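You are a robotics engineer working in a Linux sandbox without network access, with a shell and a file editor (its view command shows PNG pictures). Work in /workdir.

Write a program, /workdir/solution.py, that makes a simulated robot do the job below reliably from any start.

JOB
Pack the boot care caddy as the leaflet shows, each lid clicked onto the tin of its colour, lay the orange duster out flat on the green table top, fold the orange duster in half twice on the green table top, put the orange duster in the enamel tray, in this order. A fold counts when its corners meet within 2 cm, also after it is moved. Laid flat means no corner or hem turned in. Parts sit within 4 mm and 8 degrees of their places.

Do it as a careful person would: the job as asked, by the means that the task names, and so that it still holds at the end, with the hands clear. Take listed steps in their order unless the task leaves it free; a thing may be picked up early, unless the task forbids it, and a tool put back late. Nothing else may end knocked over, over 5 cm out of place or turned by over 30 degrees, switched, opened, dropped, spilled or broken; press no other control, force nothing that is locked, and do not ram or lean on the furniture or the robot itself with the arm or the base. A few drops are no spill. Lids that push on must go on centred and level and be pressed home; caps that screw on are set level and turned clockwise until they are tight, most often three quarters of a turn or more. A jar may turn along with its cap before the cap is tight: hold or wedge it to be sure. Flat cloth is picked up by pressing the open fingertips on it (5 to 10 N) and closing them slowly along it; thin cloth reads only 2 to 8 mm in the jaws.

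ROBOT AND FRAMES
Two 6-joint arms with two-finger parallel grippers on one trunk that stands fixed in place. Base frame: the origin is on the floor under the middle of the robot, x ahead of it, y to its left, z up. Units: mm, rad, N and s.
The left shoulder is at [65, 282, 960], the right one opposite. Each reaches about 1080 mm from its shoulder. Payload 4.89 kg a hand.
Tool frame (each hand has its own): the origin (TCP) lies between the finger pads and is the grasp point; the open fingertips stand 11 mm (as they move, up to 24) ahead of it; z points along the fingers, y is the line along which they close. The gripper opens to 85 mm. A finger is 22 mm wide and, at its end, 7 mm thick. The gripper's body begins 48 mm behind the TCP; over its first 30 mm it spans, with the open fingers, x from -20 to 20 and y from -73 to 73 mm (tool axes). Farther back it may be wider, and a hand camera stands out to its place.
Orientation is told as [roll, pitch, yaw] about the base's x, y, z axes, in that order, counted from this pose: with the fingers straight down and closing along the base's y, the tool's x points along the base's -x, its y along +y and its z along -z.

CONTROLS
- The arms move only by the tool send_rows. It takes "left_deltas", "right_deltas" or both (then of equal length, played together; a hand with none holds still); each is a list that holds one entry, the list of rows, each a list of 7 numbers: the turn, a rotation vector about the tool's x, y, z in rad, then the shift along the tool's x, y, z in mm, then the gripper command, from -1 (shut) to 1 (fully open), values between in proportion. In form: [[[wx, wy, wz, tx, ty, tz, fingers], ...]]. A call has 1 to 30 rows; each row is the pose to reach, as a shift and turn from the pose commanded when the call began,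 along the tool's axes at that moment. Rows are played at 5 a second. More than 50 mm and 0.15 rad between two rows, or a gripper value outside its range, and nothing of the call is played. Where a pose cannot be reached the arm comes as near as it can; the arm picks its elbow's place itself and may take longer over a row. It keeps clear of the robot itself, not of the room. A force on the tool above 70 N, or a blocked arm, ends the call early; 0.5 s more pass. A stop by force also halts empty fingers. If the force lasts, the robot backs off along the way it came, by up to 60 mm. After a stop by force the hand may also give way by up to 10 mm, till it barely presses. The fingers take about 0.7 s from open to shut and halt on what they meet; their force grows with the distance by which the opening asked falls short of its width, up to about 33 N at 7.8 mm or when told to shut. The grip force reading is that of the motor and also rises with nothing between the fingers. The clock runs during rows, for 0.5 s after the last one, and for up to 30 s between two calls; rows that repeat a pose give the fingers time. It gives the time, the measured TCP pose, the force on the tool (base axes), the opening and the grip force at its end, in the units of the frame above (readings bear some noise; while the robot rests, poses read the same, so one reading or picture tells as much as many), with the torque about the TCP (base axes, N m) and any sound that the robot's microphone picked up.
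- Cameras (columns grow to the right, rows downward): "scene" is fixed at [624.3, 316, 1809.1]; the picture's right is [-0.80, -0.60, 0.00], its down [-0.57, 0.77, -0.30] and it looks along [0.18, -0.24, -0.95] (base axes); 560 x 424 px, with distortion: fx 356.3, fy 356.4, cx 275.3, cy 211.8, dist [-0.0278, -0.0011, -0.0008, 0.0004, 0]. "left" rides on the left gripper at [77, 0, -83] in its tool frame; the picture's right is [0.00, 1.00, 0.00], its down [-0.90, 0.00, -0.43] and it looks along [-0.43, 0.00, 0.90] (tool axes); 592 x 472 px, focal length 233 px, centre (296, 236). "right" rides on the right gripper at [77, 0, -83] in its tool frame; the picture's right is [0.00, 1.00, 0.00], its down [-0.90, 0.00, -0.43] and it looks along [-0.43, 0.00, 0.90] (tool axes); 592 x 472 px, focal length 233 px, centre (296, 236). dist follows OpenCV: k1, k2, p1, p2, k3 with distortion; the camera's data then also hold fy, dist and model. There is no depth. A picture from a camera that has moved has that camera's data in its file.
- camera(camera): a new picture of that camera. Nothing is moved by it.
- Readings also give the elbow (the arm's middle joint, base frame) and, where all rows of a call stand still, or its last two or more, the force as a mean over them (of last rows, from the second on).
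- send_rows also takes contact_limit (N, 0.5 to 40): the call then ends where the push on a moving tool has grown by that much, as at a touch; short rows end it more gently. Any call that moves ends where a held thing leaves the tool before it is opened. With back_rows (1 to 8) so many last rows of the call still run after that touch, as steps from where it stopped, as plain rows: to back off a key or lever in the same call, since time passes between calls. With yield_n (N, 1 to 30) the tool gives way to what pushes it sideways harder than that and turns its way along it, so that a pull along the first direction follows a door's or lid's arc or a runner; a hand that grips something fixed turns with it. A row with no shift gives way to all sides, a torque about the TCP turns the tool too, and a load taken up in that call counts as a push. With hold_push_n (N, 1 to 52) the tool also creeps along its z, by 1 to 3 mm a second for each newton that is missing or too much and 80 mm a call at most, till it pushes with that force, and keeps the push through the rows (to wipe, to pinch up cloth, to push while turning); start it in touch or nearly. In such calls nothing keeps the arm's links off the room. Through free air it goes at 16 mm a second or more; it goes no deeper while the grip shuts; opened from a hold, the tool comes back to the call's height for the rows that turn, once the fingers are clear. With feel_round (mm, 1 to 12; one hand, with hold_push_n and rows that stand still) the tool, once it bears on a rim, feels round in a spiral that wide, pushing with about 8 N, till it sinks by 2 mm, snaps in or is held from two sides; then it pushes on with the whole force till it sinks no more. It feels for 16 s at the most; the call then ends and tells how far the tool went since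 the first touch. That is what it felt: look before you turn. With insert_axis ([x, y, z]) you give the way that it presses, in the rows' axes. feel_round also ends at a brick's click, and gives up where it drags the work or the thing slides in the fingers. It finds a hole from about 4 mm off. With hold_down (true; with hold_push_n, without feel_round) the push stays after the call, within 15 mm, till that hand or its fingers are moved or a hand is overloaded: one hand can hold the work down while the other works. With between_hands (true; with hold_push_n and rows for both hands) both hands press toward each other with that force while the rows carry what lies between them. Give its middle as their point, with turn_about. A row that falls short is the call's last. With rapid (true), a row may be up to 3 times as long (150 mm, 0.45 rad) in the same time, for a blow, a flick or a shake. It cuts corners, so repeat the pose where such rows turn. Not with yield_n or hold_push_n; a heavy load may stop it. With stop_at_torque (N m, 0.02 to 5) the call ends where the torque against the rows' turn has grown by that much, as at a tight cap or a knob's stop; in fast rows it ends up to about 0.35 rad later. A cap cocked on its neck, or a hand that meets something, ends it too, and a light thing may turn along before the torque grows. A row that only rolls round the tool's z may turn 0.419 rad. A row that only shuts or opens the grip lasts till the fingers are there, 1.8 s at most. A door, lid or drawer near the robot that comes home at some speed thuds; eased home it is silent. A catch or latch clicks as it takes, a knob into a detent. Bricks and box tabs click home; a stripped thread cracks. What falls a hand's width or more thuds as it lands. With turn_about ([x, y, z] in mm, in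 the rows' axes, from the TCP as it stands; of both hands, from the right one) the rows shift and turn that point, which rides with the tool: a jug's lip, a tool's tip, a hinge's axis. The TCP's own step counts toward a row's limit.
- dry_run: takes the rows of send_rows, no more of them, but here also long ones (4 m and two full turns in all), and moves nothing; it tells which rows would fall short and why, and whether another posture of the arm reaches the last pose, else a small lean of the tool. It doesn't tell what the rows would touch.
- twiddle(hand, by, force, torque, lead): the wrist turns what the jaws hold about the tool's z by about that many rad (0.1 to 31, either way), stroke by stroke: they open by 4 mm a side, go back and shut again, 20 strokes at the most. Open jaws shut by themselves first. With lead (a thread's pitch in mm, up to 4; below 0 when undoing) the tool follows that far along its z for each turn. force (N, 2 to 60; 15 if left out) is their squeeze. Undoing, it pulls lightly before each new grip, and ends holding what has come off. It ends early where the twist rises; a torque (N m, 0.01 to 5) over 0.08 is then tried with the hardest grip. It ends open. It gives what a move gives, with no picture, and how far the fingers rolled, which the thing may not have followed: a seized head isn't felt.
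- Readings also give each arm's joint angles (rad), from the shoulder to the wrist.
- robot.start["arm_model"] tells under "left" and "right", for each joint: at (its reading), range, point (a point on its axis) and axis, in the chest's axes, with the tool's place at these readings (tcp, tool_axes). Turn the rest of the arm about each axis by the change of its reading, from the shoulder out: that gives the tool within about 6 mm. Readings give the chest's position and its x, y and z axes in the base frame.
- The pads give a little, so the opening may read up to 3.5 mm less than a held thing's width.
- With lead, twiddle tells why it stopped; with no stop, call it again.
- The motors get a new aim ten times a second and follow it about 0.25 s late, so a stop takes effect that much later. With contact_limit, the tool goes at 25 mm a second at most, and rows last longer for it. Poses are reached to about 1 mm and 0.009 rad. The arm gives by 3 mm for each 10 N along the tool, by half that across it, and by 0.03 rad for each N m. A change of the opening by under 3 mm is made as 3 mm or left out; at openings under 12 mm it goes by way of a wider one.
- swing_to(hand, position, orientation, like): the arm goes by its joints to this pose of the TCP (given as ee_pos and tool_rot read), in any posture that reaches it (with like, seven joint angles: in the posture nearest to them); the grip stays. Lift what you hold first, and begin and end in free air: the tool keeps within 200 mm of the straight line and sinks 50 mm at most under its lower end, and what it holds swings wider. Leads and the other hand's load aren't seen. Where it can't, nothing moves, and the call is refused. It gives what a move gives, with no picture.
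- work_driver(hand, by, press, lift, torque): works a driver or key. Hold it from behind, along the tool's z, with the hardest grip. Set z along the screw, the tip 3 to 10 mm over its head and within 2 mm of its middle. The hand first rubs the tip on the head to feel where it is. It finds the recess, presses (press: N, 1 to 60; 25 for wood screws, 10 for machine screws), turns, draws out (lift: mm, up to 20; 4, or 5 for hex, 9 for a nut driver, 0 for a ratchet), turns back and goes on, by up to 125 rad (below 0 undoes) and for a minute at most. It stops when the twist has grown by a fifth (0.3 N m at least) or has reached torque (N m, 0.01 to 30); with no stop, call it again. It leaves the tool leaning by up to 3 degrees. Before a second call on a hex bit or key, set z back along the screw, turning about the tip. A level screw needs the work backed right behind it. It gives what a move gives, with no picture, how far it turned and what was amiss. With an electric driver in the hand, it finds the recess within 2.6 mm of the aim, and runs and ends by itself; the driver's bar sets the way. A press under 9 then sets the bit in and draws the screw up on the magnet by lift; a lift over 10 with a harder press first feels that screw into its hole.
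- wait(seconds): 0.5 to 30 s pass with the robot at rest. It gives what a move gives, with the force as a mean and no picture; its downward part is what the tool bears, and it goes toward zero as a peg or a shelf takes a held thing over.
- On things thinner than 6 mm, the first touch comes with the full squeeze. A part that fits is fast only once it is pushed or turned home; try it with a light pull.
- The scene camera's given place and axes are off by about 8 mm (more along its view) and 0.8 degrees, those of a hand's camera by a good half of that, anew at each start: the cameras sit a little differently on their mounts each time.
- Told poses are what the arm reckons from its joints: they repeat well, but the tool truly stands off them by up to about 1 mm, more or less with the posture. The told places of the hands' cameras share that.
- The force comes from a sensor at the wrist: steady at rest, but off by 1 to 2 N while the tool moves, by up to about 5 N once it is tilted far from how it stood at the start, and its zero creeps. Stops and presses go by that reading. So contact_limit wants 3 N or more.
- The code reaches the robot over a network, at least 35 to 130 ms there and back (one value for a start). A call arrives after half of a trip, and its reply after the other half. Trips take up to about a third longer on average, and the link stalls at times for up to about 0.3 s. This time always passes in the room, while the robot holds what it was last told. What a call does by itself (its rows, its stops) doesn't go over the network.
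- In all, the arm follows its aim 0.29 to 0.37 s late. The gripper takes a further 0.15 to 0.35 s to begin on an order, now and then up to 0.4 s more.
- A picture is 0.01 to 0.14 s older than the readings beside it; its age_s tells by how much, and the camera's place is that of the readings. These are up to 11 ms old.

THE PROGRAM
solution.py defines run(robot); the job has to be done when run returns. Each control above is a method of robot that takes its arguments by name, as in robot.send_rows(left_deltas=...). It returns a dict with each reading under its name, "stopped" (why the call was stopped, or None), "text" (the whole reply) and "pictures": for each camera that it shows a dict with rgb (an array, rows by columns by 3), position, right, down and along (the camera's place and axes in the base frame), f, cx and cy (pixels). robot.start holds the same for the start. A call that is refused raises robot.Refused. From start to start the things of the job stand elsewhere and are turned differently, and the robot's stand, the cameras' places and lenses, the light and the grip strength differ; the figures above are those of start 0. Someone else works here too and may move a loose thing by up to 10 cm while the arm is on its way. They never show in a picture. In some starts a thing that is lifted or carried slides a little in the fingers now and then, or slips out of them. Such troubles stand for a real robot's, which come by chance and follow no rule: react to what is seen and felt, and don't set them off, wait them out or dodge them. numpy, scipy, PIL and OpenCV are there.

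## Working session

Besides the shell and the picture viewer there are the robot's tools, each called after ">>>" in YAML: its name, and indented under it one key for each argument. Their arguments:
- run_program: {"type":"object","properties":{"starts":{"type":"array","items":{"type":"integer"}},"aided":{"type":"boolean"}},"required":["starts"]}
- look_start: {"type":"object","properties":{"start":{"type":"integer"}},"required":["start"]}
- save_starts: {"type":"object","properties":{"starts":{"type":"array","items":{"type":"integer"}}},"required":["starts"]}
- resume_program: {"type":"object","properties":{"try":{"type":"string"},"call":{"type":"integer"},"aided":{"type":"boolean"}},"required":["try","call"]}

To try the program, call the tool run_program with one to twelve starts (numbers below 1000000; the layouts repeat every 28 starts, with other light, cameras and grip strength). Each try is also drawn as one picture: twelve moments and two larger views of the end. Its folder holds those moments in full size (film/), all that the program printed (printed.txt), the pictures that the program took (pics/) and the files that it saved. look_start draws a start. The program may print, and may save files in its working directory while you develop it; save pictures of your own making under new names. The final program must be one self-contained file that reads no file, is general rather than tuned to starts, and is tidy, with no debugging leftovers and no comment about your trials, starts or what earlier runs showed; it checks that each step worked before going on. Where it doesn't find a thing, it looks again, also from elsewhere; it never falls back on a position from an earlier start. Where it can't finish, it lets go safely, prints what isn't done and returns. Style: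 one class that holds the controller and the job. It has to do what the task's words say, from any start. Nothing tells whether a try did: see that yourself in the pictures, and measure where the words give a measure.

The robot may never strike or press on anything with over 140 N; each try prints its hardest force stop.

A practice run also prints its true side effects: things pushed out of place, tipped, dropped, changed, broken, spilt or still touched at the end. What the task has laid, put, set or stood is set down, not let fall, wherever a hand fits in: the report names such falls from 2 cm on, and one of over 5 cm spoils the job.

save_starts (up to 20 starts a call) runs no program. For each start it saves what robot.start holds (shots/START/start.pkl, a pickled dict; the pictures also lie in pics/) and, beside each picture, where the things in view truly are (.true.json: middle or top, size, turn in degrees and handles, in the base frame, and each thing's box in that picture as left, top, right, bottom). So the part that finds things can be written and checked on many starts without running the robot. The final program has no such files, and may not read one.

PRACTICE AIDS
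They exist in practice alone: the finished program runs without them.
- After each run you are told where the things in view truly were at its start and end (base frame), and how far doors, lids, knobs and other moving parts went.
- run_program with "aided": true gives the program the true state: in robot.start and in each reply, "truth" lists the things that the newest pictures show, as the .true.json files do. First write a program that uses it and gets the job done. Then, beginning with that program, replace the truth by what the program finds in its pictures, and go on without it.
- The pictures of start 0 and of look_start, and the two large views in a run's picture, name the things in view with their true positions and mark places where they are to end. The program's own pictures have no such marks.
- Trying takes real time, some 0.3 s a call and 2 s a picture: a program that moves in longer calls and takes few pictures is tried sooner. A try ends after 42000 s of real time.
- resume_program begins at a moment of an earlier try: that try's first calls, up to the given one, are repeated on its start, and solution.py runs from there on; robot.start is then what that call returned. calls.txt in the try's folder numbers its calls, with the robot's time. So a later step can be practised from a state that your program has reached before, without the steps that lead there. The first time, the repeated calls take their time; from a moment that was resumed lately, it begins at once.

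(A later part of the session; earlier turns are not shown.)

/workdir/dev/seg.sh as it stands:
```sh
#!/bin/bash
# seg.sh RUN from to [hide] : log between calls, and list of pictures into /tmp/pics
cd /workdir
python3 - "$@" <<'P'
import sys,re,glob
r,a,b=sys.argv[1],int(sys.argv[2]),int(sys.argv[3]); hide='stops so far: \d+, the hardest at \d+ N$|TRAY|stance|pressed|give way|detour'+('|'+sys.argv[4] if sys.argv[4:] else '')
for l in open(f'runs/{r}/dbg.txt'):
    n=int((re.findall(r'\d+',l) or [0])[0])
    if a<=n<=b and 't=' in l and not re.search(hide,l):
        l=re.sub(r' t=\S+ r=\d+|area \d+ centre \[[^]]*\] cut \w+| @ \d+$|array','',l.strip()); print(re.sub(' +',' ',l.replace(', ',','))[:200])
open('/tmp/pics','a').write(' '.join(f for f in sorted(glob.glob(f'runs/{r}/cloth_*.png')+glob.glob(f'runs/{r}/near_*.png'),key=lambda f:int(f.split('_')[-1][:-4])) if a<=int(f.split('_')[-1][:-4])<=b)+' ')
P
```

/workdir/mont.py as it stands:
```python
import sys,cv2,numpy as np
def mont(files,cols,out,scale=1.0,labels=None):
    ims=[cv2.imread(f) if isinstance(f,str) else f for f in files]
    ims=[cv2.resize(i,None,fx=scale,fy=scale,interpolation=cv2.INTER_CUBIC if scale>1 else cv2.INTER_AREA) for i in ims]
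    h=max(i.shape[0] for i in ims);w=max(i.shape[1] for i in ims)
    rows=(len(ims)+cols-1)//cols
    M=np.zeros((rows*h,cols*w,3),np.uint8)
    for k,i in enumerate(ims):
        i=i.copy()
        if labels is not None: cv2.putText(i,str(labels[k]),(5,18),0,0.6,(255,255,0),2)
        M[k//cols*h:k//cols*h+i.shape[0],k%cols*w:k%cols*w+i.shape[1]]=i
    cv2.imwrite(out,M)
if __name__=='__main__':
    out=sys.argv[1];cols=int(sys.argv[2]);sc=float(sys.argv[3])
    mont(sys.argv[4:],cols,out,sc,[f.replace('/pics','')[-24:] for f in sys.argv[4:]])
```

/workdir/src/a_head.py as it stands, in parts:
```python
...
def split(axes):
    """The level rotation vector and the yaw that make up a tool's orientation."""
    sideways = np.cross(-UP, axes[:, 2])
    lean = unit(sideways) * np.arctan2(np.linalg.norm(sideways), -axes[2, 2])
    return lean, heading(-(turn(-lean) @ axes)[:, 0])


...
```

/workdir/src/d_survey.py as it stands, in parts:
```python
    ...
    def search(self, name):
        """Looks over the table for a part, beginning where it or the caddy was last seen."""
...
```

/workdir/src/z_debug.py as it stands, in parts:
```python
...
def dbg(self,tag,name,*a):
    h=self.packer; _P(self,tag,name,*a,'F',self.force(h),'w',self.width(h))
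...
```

View /workdir/v/a.png

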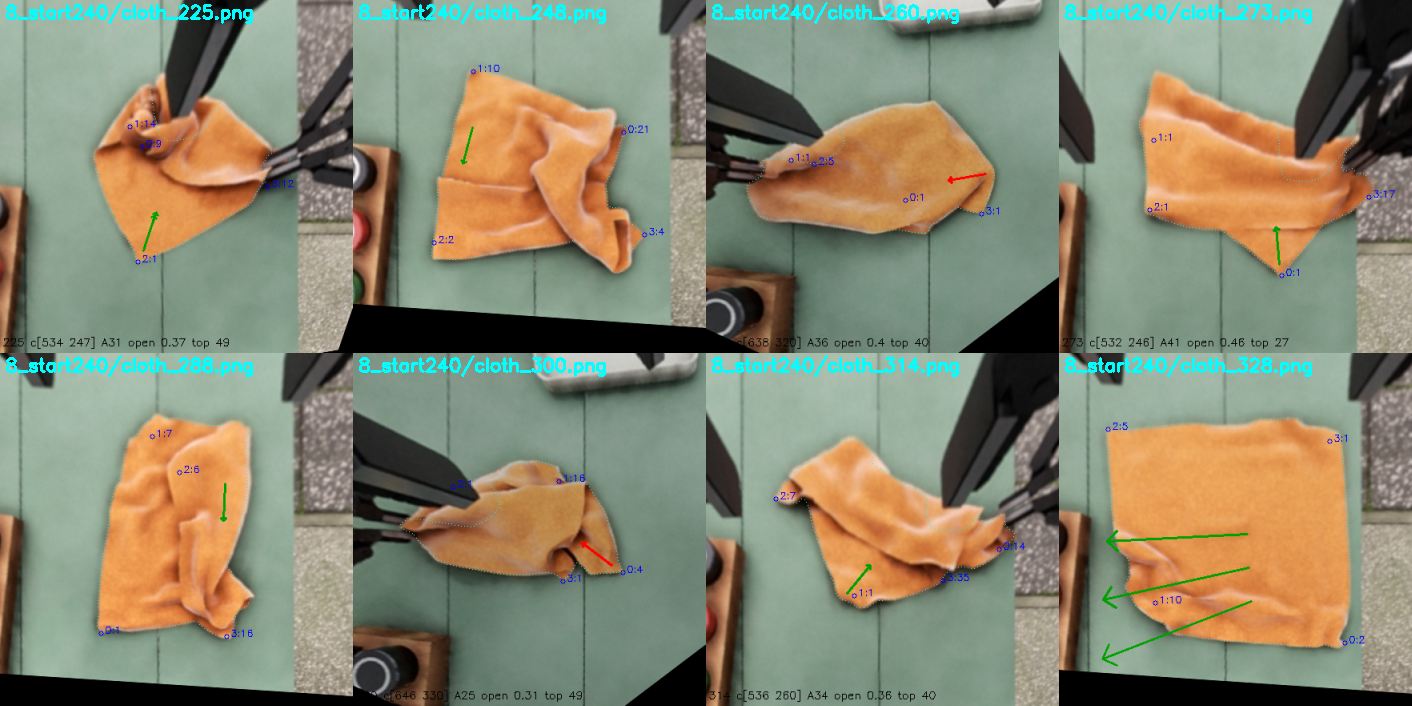

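```bash
cd /workdir && python3 - <<'P'
import glob,re
for d in sorted(glob.glob('runs/06[5-8]*')):
    prev=''
    for l in open(d+'/dbg.txt'):
        if ' frame ' in l: prev=l
        if 'ROUND' in l:
            m=re.search(r'done (\d) open (\S+)',l)
            if (float(m[2])>0.93 or m[1]!='0') and not (d.endswith('225') and int(l.split()[0])>400):
                print(d[5:8],d[-3:],l.split()[0],re.sub(' +',' ',prev.split(' frame ')[1].strip()),'|',re.sub(' +',' ',l.split('ROUND ')[1].strip()))
P
```

```text
066 205 6 -0.2 156 302 area 49.8 fill 0.954 blunt [3.7 2.4 1. 5.5] [91. 83. 88. 92.] 365 | done 2 open 0.49 top 15.0 pairs [ 3. 9. 291. 291. 296. 296.]
066 205 16 -2.2 304 153 area 49.1 fill 0.951 blunt [5.8 5.6 1.8 1.7] [92. 89. 84. 88.] 326 | done 2 open 0.51 top 16.0 pairs [ 3. 9. 288. 289. 293. 294.]
066 205 49 1.8 152 156 area 25.0 fill 0.949 blunt [3.7 4.5 3.3 3.7] [96. 84. 95. 93.] 325 | done 3 open 0.25 top 21.0 pairs [2. 4. 6. 7. 8. 9.]
066 205 80 6.3 162 162 area 26.1 fill 0.897 blunt [1.7 2.1 3. ] [96. 91. 86.] -10 | done 4 open 0.27 top 22.0 pairs [ 2. 9. 12. 13. 13. 15.]
067 205 8 2.3 149 157 area 24.5 fill 0.939 blunt [3. 3.4 2.1 0.2] [ 89. 86. 94. 101.] -4 | done 4 open 0.25 top 27.0 pairs [ 3. 4. 4. 9. 10. 11.]
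068 225 229 -3.7 298 298 area 94.3 fill 0.957 blunt [2.5 3.1 1.2 0.5] [ 90. 102. 89. 131.] juts 411 | done 0 open 0.96 top 19.0 pairs [261. 280. 287. 291. 376. 413.]
068 225 240 -0.7 302 297 area 96.7 fill 0.969 blunt [1.5 3.6 2.2 0.4] [ 90. 100. 87. 104.] 390 | done 1 open 0.98 top 13.0 pairs [286. 290. 294. 295. 408. 416.]
068 225 264 -0.7 299 297 area 94.9 fill 0.961 blunt [5. 3.2 1.7 0.9] [ 82. 100. 88. 118.] juts 389 | done 1 open 0.99 top 14.0 pairs [288. 288. 289. 295. 405. 416.]
068 225 288 -0.7 287 297 area 88.1 fill 0.929 blunt [0.3 2.3 2.9 1.3] [118. 91. 101. 90.] juts 389 | done 1 open 0.94 top 13.0 pairs [281. 285. 287. 289. 401. 407.]
068 225 313 2.8 159 310 area 50.7 fill 0.924 blunt [1.7 0.7 2.3 1. ] [95. 88. 91. 91.] 385 | done 2 open 0.52 top 25.0 pairs [ 24. 24. 282. 286. 287. 289.]
068 225 323 -1.2 309 156 area 50.4 fill 0.939 blunt [1.3 0.6 2.2 3.8] [90. 97. 81. 89.] 320 | done 2 open 0.53 top 24.0 pairs [ 24. 25. 286. 290. 292. 293.]
068 225 356 7.3 149 166 area 26.4 fill 0.961 blunt [2.2 3.6 3.4 2.1] [93. 90. 88. 90.] 334 | done 3 open 0.28 top 24.0 pairs [ 8. 15. 21. 24. 26. 32.]
068 225 387 -0.2 136 165 area 24.1 fill 0.966 blunt [4.9 3. 2.8 2.6] [95. 94. 90. 94.] juts 322 | done 3 open 0.27 top 13.0 pairs [ 4. 25. 26. 35. 36. 36.]
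068 229 333 5.3 304 300 area 91.4 fill 0.904 blunt [1.6 2.7 1.5 2. 3. 1.8] [90. 90. 96. 85. 92. 86.] 349 | done 0 open 0.94 top 16.0 pairs [252. 296. 296. 297. 395. 412.]
068 229 354 1.8 301 298 area 97.1 fill 0.974 blunt [1.5 2.7 3. 2.5] [85. 86. 88. 93.] 371 | done 1 open 0.99 top 9.0 pairs [292. 292. 295. 297. 413. 419.]
068 229 387 0.3 149 306 area 48.7 fill 0.958 blunt [4.8 3.3 4.8 2.5] [85. 86. 83. 90.] 340 | done 2 open 0.52 top 10.0 pairs [ 5. 10. 293. 293. 294. 294.]
068 229 397 -1.7 301 149 area 48.6 fill 0.973 blunt [1.6 3.7 0.5 2.8] [ 91. 83. 104. 86.] 294 | done 2 open 0.51 top 10.0 pairs [ 5. 9. 294. 294. 297. 297.]
068 229 430 3.3 157 155 area 25.8 fill 0.951 blunt [2.4 3.8 2.5 2.8] [90. 86. 90. 90.] 272 | done 3 open 0.26 top 23.0 pairs [3. 5. 7. 8. 9. 9.]
068 229 466 -13.7 150 158 area 25.2 fill 0.964 blunt [3.1 1.9 3.7 3.1] [94. 87. 88. 87.] -12 | done 4 open 0.26 top 29.0 pairs [ 5. 10. 13. 20. 25. 27.]
068 235 330 1.4 305 295 area 94.2 fill 0.942 blunt [2.5 0.7 3.1] [94. 92. 90.] 378 | done 0 open 0.98 top 16.0 pairs [279. 283. 288. 297. 398. 413.]
068 235 351 -0.6 303 299 area 95.4 fill 0.947 blunt [0.7 3.6 0.9 2.2] [109. 88. 90. 93.] 378 | done 0 open 0.99 top 8.0 pairs [287. 292. 293. 295. 408. 417.]
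068 235 382 2.4 302 298 area 96.0 fill 0.961 blunt [2.9 2.5 0.8 1. ] [93. 92. 95. 92.] 373 | done 1 open 0.99 top 9.0 pairs [286. 292. 293. 294. 409. 416.]
068 235 415 -1.1 160 310 area 51.4 fill 0.935 blunt [2.2 4.7 2. 1. ] [ 98. 80. 85. 102.] 369 | done 2 open 0.51 top 16.0 pairs [ 11. 26. 288. 290. 293. 294.]
068 235 425 -1.1 302 158 area 49.6 fill 0.935 blunt [1.6 2.1 1. 2.1] [ 99. 101. 91. 87.] 309 | done 2 open 0.52 top 15.0 pairs [ 10. 26. 292. 292. 295. 297.]
068 240 379 87.6 300 299 area 94.7 fill 0.949 blunt [4.7 0.9 3.3 2.2] [ 93. 90. 110. 90.] 468 | done 0 open 0.97 top 14.0 pairs [260. 276. 284. 295. 371. 416.]
068 240 410 91.6 300 296 area 95.7 fill 0.968 blunt [1.2 3.4 2. 7. ] [91. 98. 91. 90.] 461 | done 0 open 0.99 top 10.0 pairs [286. 290. 291. 292. 405. 415.]
068 240 443 90.1 301 296 area 96.1 fill 0.97 blunt [2.3 2.9 2.5 4.5 1.5] [ 95. 90. 124. 122. 90.] 465 | done 0 open 1.0 top 8.0 pairs [275. 279. 290. 294. 389. 414.]
068 240 474 90.1 301 300 area 96.7 fill 0.963 blunt [2.6 5.6 0.8 3.2] [ 90. 100. 93. 93.] 468 | done 1 open 1.0 top 8.0 pairs [289. 291. 292. 293. 408. 416.]
068 243 266 2.7 300 298 area 93.1 fill 0.937 blunt [2.7 1.5 0.5 2.1] [102. 113. 108. 98.] 342 | done 0 open 0.94 top 18.0 pairs [249. 288. 290. 292. 388. 402.]
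068 243 293 -1.3 304 296 area 96.5 fill 0.964 blunt [2.9 0.4 2.9 3.3] [ 90. 115. 97. 95.] 345 | done 0 open 0.97 top 12.0 pairs [281. 289. 292. 293. 406. 411.]
068 243 316 -0.8 304 299 area 96.3 fill 0.955 blunt [1.3 2.6 4. 3.1] [98. 97. 95. 88.] 345 | done 0 open 0.98 top 12.0 pairs [276. 293. 294. 295. 409. 410.]
068 243 341 0.2 306 297 area 96.6 fill 0.956 blunt [1.9 4.2 4.2 0.5] [98. 99. 86. 98.] 344 | done 0 open 1.0 top 14.0 pairs [277. 291. 294. 298. 410. 410.]
068 243 366 -0.3 300 299 area 95.6 fill 0.958 blunt [2.7 5. 0.2 2.1] [ 98. 87. 106. 96.] 343 | done 0 open 0.97 top 15.0 pairs [277. 288. 294. 295. 405. 411.]
068 243 389 0.7 294 304 area 95.2 fill 0.96 blunt [2.4 4.9 0.5 2.1] [ 99. 88. 103. 97.] 363 | done 0 open 0.97 top 12.0 pairs [280. 285. 289. 296. 404. 410.]
068 243 431 -1.8 297 302 area 95.3 fill 0.953 blunt [2.5 4.2 4. 1. ] [ 95. 101. 88. 98.] 350 | done 0 open 0.97 top 11.0 pairs [285. 289. 290. 290. 403. 413.]
068 243 456 -1.8 297 302 area 95.5 fill 0.956 blunt [2.2 3.8 4.2 1.2] [96. 99. 88. 98.] 349 | done 1 open 0.97 top 10.0 pairs [287. 288. 290. 291. 404. 414.]
068 247 294 -0.7 301 297 area 97.0 fill 0.979 blunt [3.6 2.5 3. 2.7] [90. 89. 94. 92.] 365 | done 1 open 0.99 top 8.0 pairs [291. 293. 293. 296. 412. 417.]
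068 247 327 -2.2 150 306 area 48.6 fill 0.953 blunt [1.6 3.8 3.9 2.8] [90. 83. 85. 94.] 359 | done 2 open 0.51 top 14.0 pairs [ 5. 13. 284. 287. 291. 293.]
068 247 337 -1.7 301 150 area 49.0 fill 0.974 blunt [2.3 1.9 2.3 3. ] [94. 92. 88. 87.] 292 | done 2 open 0.51 top 14.0 pairs [ 5. 12. 287. 290. 293. 296.]
068 247 370 5.8 157 158 area 25.8 fill 0.934 blunt [6.3 3.8 4.7 2.9] [95. 82. 84. 87.] 293 | done 3 open 0.27 top 23.0 pairs [ 2. 4. 13. 14. 15. 15.]
068 247 406 -2.2 154 162 area 25.7 fill 0.932 blunt [7.5 3. 3.7 3.9] [85. 81. 88. 87.] -11 | done 4 open 0.27 top 24.0 pairs [ 2. 4. 11. 12. 12. 13.]
068 251 251 21.3 298 302 area 91.0 fill 0.908 blunt [2.3 1.6 3.1 4.2] [ 89. 95. 92. 100.] juts 386 | done 0 open 0.96 top 13.0 pairs [274. 278. 284. 288. 391. 401.]
068 251 272 0.3 300 297 area 95.2 fill 0.961 blunt [1.9 1.5 2.3 2.7] [93. 90. 90. 93.] 370 | done 0 open 0.97 top 14.0 pairs [277. 291. 295. 295. 405. 414.]
068 251 293 -1.2 306 298 area 95.7 fill 0.944 blunt [1.9 2.1 2.5 1.6] [92. 90. 93. 93.] 371 | done 0 open 0.97 top 17.0 pairs [278. 292. 295. 296. 408. 414.]
068 251 314 -0.7 304 297 area 93.9 fill 0.938 blunt [1.3 3.5 2.4 1.5] [92. 93. 91. 95.] 373 | done 0 open 0.97 top 14.0 pairs [264. 294. 295. 297. 398. 415.]
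068 251 335 -1.7 304 296 area 96.5 fill 0.967 blunt [2.7 2.9 1.3 1.1] [93. 89. 92. 92.] 373 | done 0 open 1.0 top 12.0 pairs [282. 293. 294. 297. 408. 417.]
```

```bash
cd /workdir && rm -f /tmp/pics; dev/seg.sh 068_start251 251 359 'side|frame|ROUND|site' 2>/dev/null; python3 mont.py v/a.png 4 0.8 $(cat /tmp/pics)
```

```text
251 CLOTH open 0.96 top 753.0 [[561,-6,702],[657,-269,747],[913,-172,741],[815,99,741]]
251 SMOOTH wipe 111 swing 69 [15.2 17.3]
257 glided left tip [692.1 23.9 739.7] F [2.5 0.6 5.3] w 0.0 | right tip [ 808.3 -151.5 740.2] F [-2.3 -1.1 4. ] w 0.0 |
261 CLOTH open 0.97 top 751.0 [[597,-210,741],[886,-208,747],[899,70,741],[612,83,741]]
261 SMOOTH wipe 178 swing 2 [-0.3 0.8]
268 glided left tip [830.7 42.8 739.6] F [-1.3 0.6 5.5] w 0.0 | right tip [ 829.4 -177. 740.4] F [-2.9 0. 5.9] w 0.0 |
272 CLOTH open 0.97 top 754.0 [[599,-216,741],[890,-202,746],[894,75,741],[599,79,741]]
272 SMOOTH wipe -90 swing -91 [2.3 2.9]
278 glided left tip [823.6 9. 739.6] F [-1.3 1.7 6.6] w 0.0 | right tip [ 674.3 -139.1 740.6] F [-0.4 -2. 6.4] w 0.0 |
282 CLOTH open 0.98 top 760.0 [[598,75,741],[615,-215,748],[906,-195,741],[892,81,741]]
282 SMOOTH wipe -177 swing -3 [-3.8 -2.1]
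289 glided left tip [830. 43.4 739.8] F [-1.1 -0.3 4.5] w 0.0 | right tip [ 829.6 -176.6 740.4] F [-2.7 -0.4 4.5] w 0.0 |
293 CLOTH open 0.97 top 757.0 [[600,84,742],[597,-208,748],[893,-208,741],[895,70,741]]
293 SMOOTH wipe -91 swing -89 [3. 3.2]
299 glided left tip [823.1 10.8 739.7] F [-0.2 1.2 4.2] w 0.0 | right tip [ 674.8 -140.9 740.4] F [-1. -2.1 6.5] w 0.0 |
303 CLOTH open 0.96 top 756.0 [[894,85,741],[602,70,748],[616,-223,741],[907,-177,741]]
303 SMOOTH wipe -176 swing -4 [-4.3 -1.8]
310 glided left tip [830.6 43.4 739.9] F [-1.8 0.5 3.9] w 0.0 | right tip [ 829.9 -176.3 740.6] F [-2.8 -0.5 4.4] w 0.0 |
314 CLOTH open 0.97 top 754.0 [[898,73,742],[604,84,747],[596,-211,741],[892,-191,741]]
314 SMOOTH wipe -91 swing -89 [3.2 0.3]
320 glided left tip [824.1 10. 739.8] F [-1.3 0.9 4.4] w 0.0 | right tip [ 675. -138.2 740.6] F [-3.7 -0.7 7. ] w 0.0 |
324 CLOTH open 0.98 top 750.0 [[899,-204,742],[893,76,747],[599,78,741],[614,-215,741]]
324 SMOOTH wipe -179 swing -2 [-1.5 -1.8]
331 glided left tip [830.6 43.1 739.7] F [-1.3 -0.5 3.8] w 0.0 | right tip [ 830. -176.3 740.4] F [-2.8 -0.1 4.7] w 0.0 |
335 CLOTH open 1.0 top 752.0 [[893,-211,742],[894,71,746],[601,87,741],[596,-207,741]]
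335 SMOOTH comb 88 swing 2 [ 3. -4.8]
338 pinned
[354 t=743.9] stopped in row 5 (right hand): the held thing left the tool; the commanded pose is now the measured one
357 CLOTH open 0.37 top 789.0 [[682,-289,742],[769,-279,761],[715,-93,744],[684,-212,741]]
359 CLOTH open 0.37 top 789.0 [[682,-289,742],[769,-279,761],[715,-93,744],[684,-212,741]]
```

View /workdir/v/a.png

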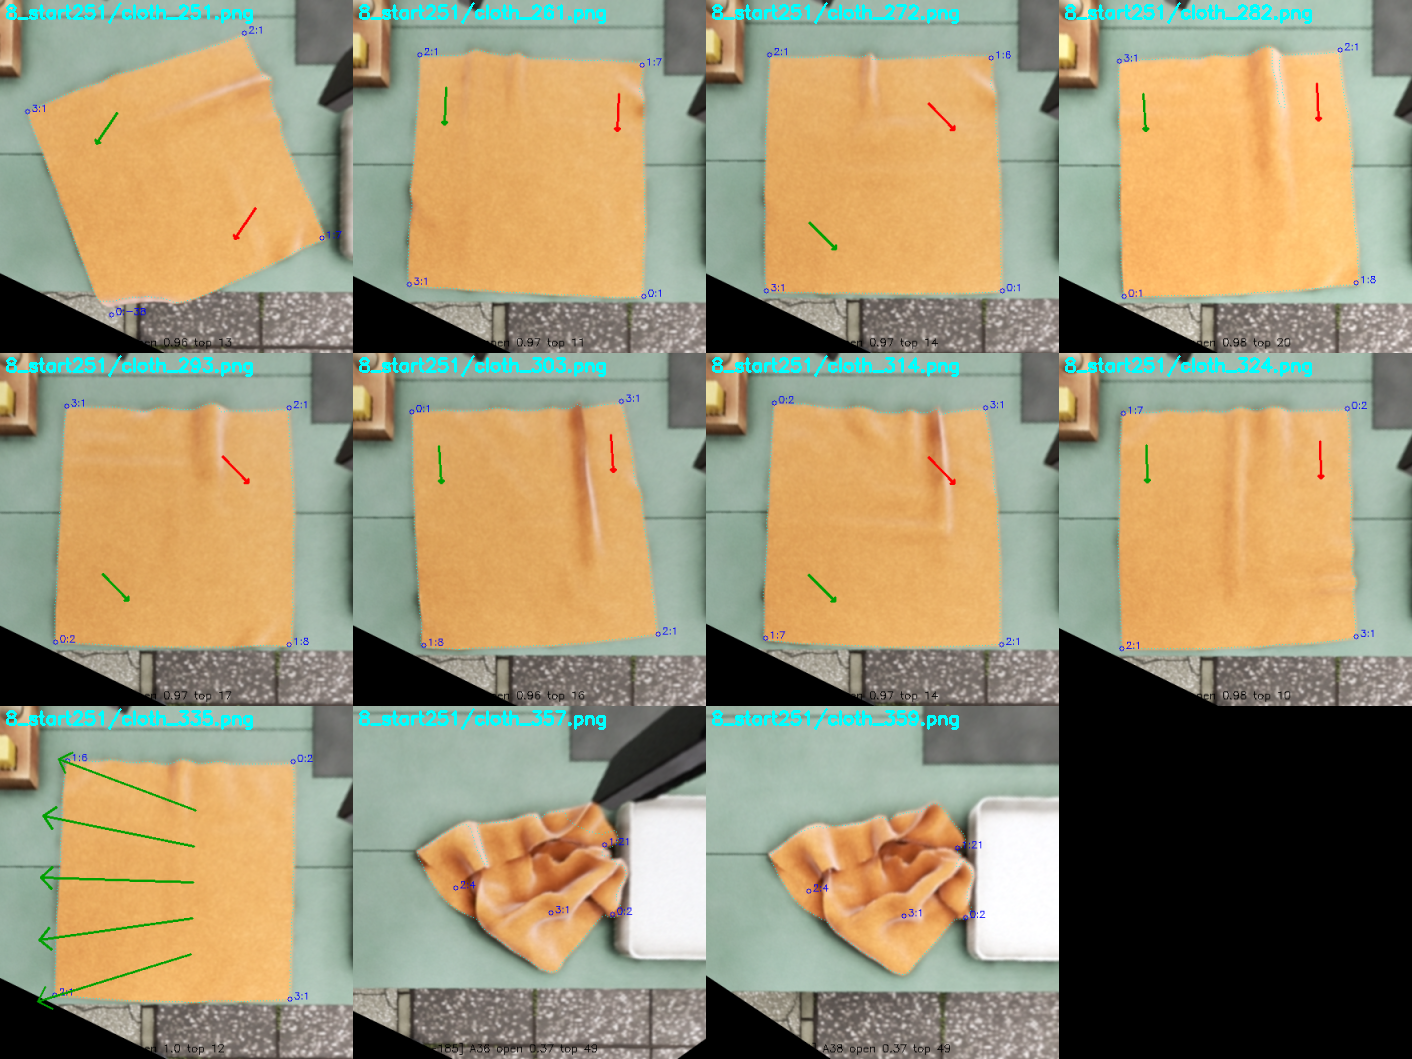

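```bash
cd /workdir && rm -f /tmp/pics; dev/seg.sh 068_start240 474 490 'side|frame|ROUND|site' 2>/dev/null; grep -n -A3 '^ *\[479' runs/068_start240/dbg.txt | cut -c1-400; grep -E '^474.*stance' runs/068_start240/dbg.txt; sed -n '476,482p' runs/068_start240/calls.txt | cut -c1-300; echo; dev/seg.sh 068_start250 280 296 'side|frame|ROUND|site' 2>/dev/null | head -12
```

```text
474 CLOTH open 1.0 top 748.0 [[661,394,745],[655,103,741],[366,101,742],[368,393,741]]
474 present 297.2713828859952 [ -1.1 -32.9] 0.0
[479 t=960.3] stops so far: 1,the hardest at 91 N | stopped in row 4 (left hand): the force on the tool passed its limit at 91 N (the readings are from after the stop); the commanded pose is now the m
480 glided left tip [402.2 126.2 740.7] F [-0.3 3.6 10.8] w 0.0 | right tip [623.9 126.9 740.3] F [0.5 1.4 8.8] w 0.0 |
484 CLOTH open 0.98 top 747.0 [[659,366,744],[650,85,727],[365,70,738],[367,363,741]]
486 CLOTH open 0.98 top 747.0 [[659,366,744],[650,85,727],[365,70,738],[367,363,741]]
488 CLOTH open 0.98 top 747.0 [[659,366,744],[650,85,727],[365,70,738],[367,363,741]]
488 present 297.2713828859952 [-0.1 -3.1] 0.0
488 clasp {'left': ([380.3, 86.3]),'right': ([643.3, 88.5])} {'left': 1.25,'right': 1.25}
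258:   [479 t=960.3] stops so far: 1, the hardest at 91 N | stopped in row 4 (left hand): the force on the tool passed its limit at 91 N (the readings are from after the stop); the commanded pose is now the measured one
259-   [480 t=961.8] stops so far: 1, the hardest at 91 N
260-480 t=962 r=2211 glided left tip [402.2 126.2 740.7] F [-0.3  3.6 10.8] w 0.0 | right tip [623.9 126.9 740.3] F [0.5 1.4 8.8] w 0.0 |
261-   [481 t=963.5] stops so far: 1, the hardest at 91 N
474 t=948 r=2194 stance {'left': (0, 0), 'right': (0, 0)} 1
476 954.5 s send_rows
477 957.1 s send_rows
478 958.5 s send_rows
479 960.3 s send_rows
480 961.8 s send_rows
481 963.5 s send_rows
482 967.0 s send_rows

283 CLOTH open 0.23 top 789.0 [[652,286,755],[482,368,762],[509,407,745],[660,273,764]]
289 pinched left tip [529.8 407.7 752.6] F [-0.1 -1.1 -0.9] w 0.8 | right tip [594.7 277. 746.1] F [ 1.1 -1.5 3.6] w 2.1 |
[290 t=543.6] stopped in row 5 (left hand): the held thing left the tool; the commanded pose is now the measured one
290 TROUBLE the duster is not in the fingers 19 ['finish_duster','flatten','spread','hang','carry','check_grip']
294 laid left tip [ 460.7 420.4 1005.1] F [0.4 0. 0.3] w 40.1 | right tip [594.7 277.1 825.5] F [ 0.7 0.1 -0.5] w 2.1 |
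294 TROUBLE the arms would meet 22 ['finish_duster','put_down','lay','carry','sweep','play']
295 laid left tip [ 460.7 420.4 1005.1] F [0.1 0.1 0.2] w 40.1 | right tip [594.8 277.1 825.5] F [ 0.7 0.1 -0.4] w 2.1 |
295 TROUBLE the arms would meet 22 ['finish_duster','put_down','lay','carry','sweep','play']
296 laid left tip [ 460.7 420.4 1005.1] F [ 0.1 -0.1 0.4] w 40.1 | right tip [594.6 277.4 825. ] F [ 0.3 0.1 -0.2] w 2.1 |
296 TROUBLE the arms would meet 22 ['finish_duster','put_down','lay','carry','sweep','play']
```

```bash
cd /workdir && cat dev/ed.py && cat dev/t27.py | head -80 && cat dev/res.sh dev/lab2.py | head -60
```

```text
class Ed:
    def __init__(s,name): s.p=f'/workdir/src/{name}.py'; s.s=open(s.p).read()
    def swap(s,name,new):
        """replace method `name` (up to the next method / decorator / section)"""
        import re
        i=s.s.index('\n    def '+name+'(')+1
        m=re.compile(r'\n(    def |    @|    # -----)').search(s.s,i+10)
        k=m.start()+1 if m else len(s.s)
        s.s=s.s[:i]+(new.strip('\n')+'\n\n' if new.strip() else '')+s.s[k:]; return s
    def rep(s,a,b):
        assert a in s.s,a
        s.s=s.s.replace(a,b); return s
    def save(s): open(s.p,'w').write(s.s)
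from fake import *
import os
for run in sorted(os.listdir('/workdir/runs')):
    if not run.startswith('058_'): continue
    e=entry(run)
    if e['extra']['bench'] is None: continue
    j,f,_=rig(e); b=j.bench; a=heading(b.ahead); j.dbg_peek=lambda *a:None
    j.P=lambda *a:a[0] in('stow','dodge','detour') and print('    ',*a) or a[0]=='clasp' and print('    ',a[2])
    f.p={h:(at(j.shoulder(h)+(400,0,0),TABLE+290),tool_axes(0)) for h in SIDE}; j.state.update(f.read())
    print(run,int(run.split('start')[1])%28,b.edge,j.things[TRAY][0],np.degrees(heading(j.things[TRAY][1][:,0])).round())
    def sil(v,c,level=2):
        if level>2: return sheet(b.edge+(46+75)*b.ahead,150,cur[1],a)
        return sheet(j.duster,*cur,a)
    j.silhouette=sil
    cur=(300,300); j.duster=b.centre
    trial(' fold1',j,f,lambda:j.fold_first(j.see_duster()))
    cur=(150,300); j.duster=b.edge+120*b.ahead
    trial(' turn',j,f,lambda:j.fold_second(j.see_duster()))
    cur=(300,150)
    trial(' fold2',j,f,lambda:j.fold_second(j.see_duster()))
    cur=(150,150); j.duster=b.edge+120*b.ahead
    j.width=lambda h:max(f.w[h],4.3)
    j.see_tray=lambda v:(j.park(OTHER[j.tray_hand()]),j.look_at(j.tray_hand(),j.things[TRAY][0],340))
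    trial(' stow',j,f,lambda:(j.stow(j.see_duster()),j.see_duster()))
#!/bin/bash
# res.sh EXPFILE RUN... : solution for resumed tries (state of the last look of each run)
cd /workdir; ./build.sh >/dev/null
X=$1; shift
python3 - "$@" >> solution.py <<'P'
import sys,pickle,base64
S={}
for r in sys.argv[1:]:
    r,_,c=r.partition(':')
    L=pickle.load(open(f'/workdir/runs/{r}/log.pkl','rb')); e=L[-1]
    lines=[l.split() for l in open(f'/workdir/runs/{r}/calls.txt') if l.split() and l.split()[0].isdigit()]
    t=float([l for l in lines if not c or l[0]==c][-1][1])
    S[t]=dict(mount=e['mount'],things=e['things'],packed=e['packed'],table=e['table'],table_colour=e['colour'],calibrated=set(e['mount']),**e.get('extra',{}))
print('STATE=',repr(base64.b64encode(pickle.dumps(S)).decode()))
P
cat $X >> solution.py; python3 -m py_compile solution.py
def snap(j,tag,hands=('right',),box=(200,380,206,386)):
    for h in hands:
        v=j.look(h); a,b,c,d=box
        im=cv2.resize(np.ascontiguousarray(np.asarray(v.lens['rgb'])[a:b,c:d,::-1]),(440,440),interpolation=cv2.INTER_CUBIC)
        cv2.imwrite(f'near_{j.robot.n:03}.png',cv2.putText(im,h+' '+tag,(3,432),0,.6,(0,255,255),1))
    d=TRUTH['orange duster']; j.P('SNAP',tag,'open',d['lies_open'],'top',d['top_z']-740,(DT()-(0,0,740)).astype(int).tolist(),'@',d['call'])
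def wrapsnap(name,after=True,hands=('right',),box=(170,350,206,386)):
    f=getattr(Job,name)
    def g(s,*a,**k):
        r=f(s,*a,**k); snap(s,name,hands,box); return r
    setattr(Job,name,g)
HANG=False
```

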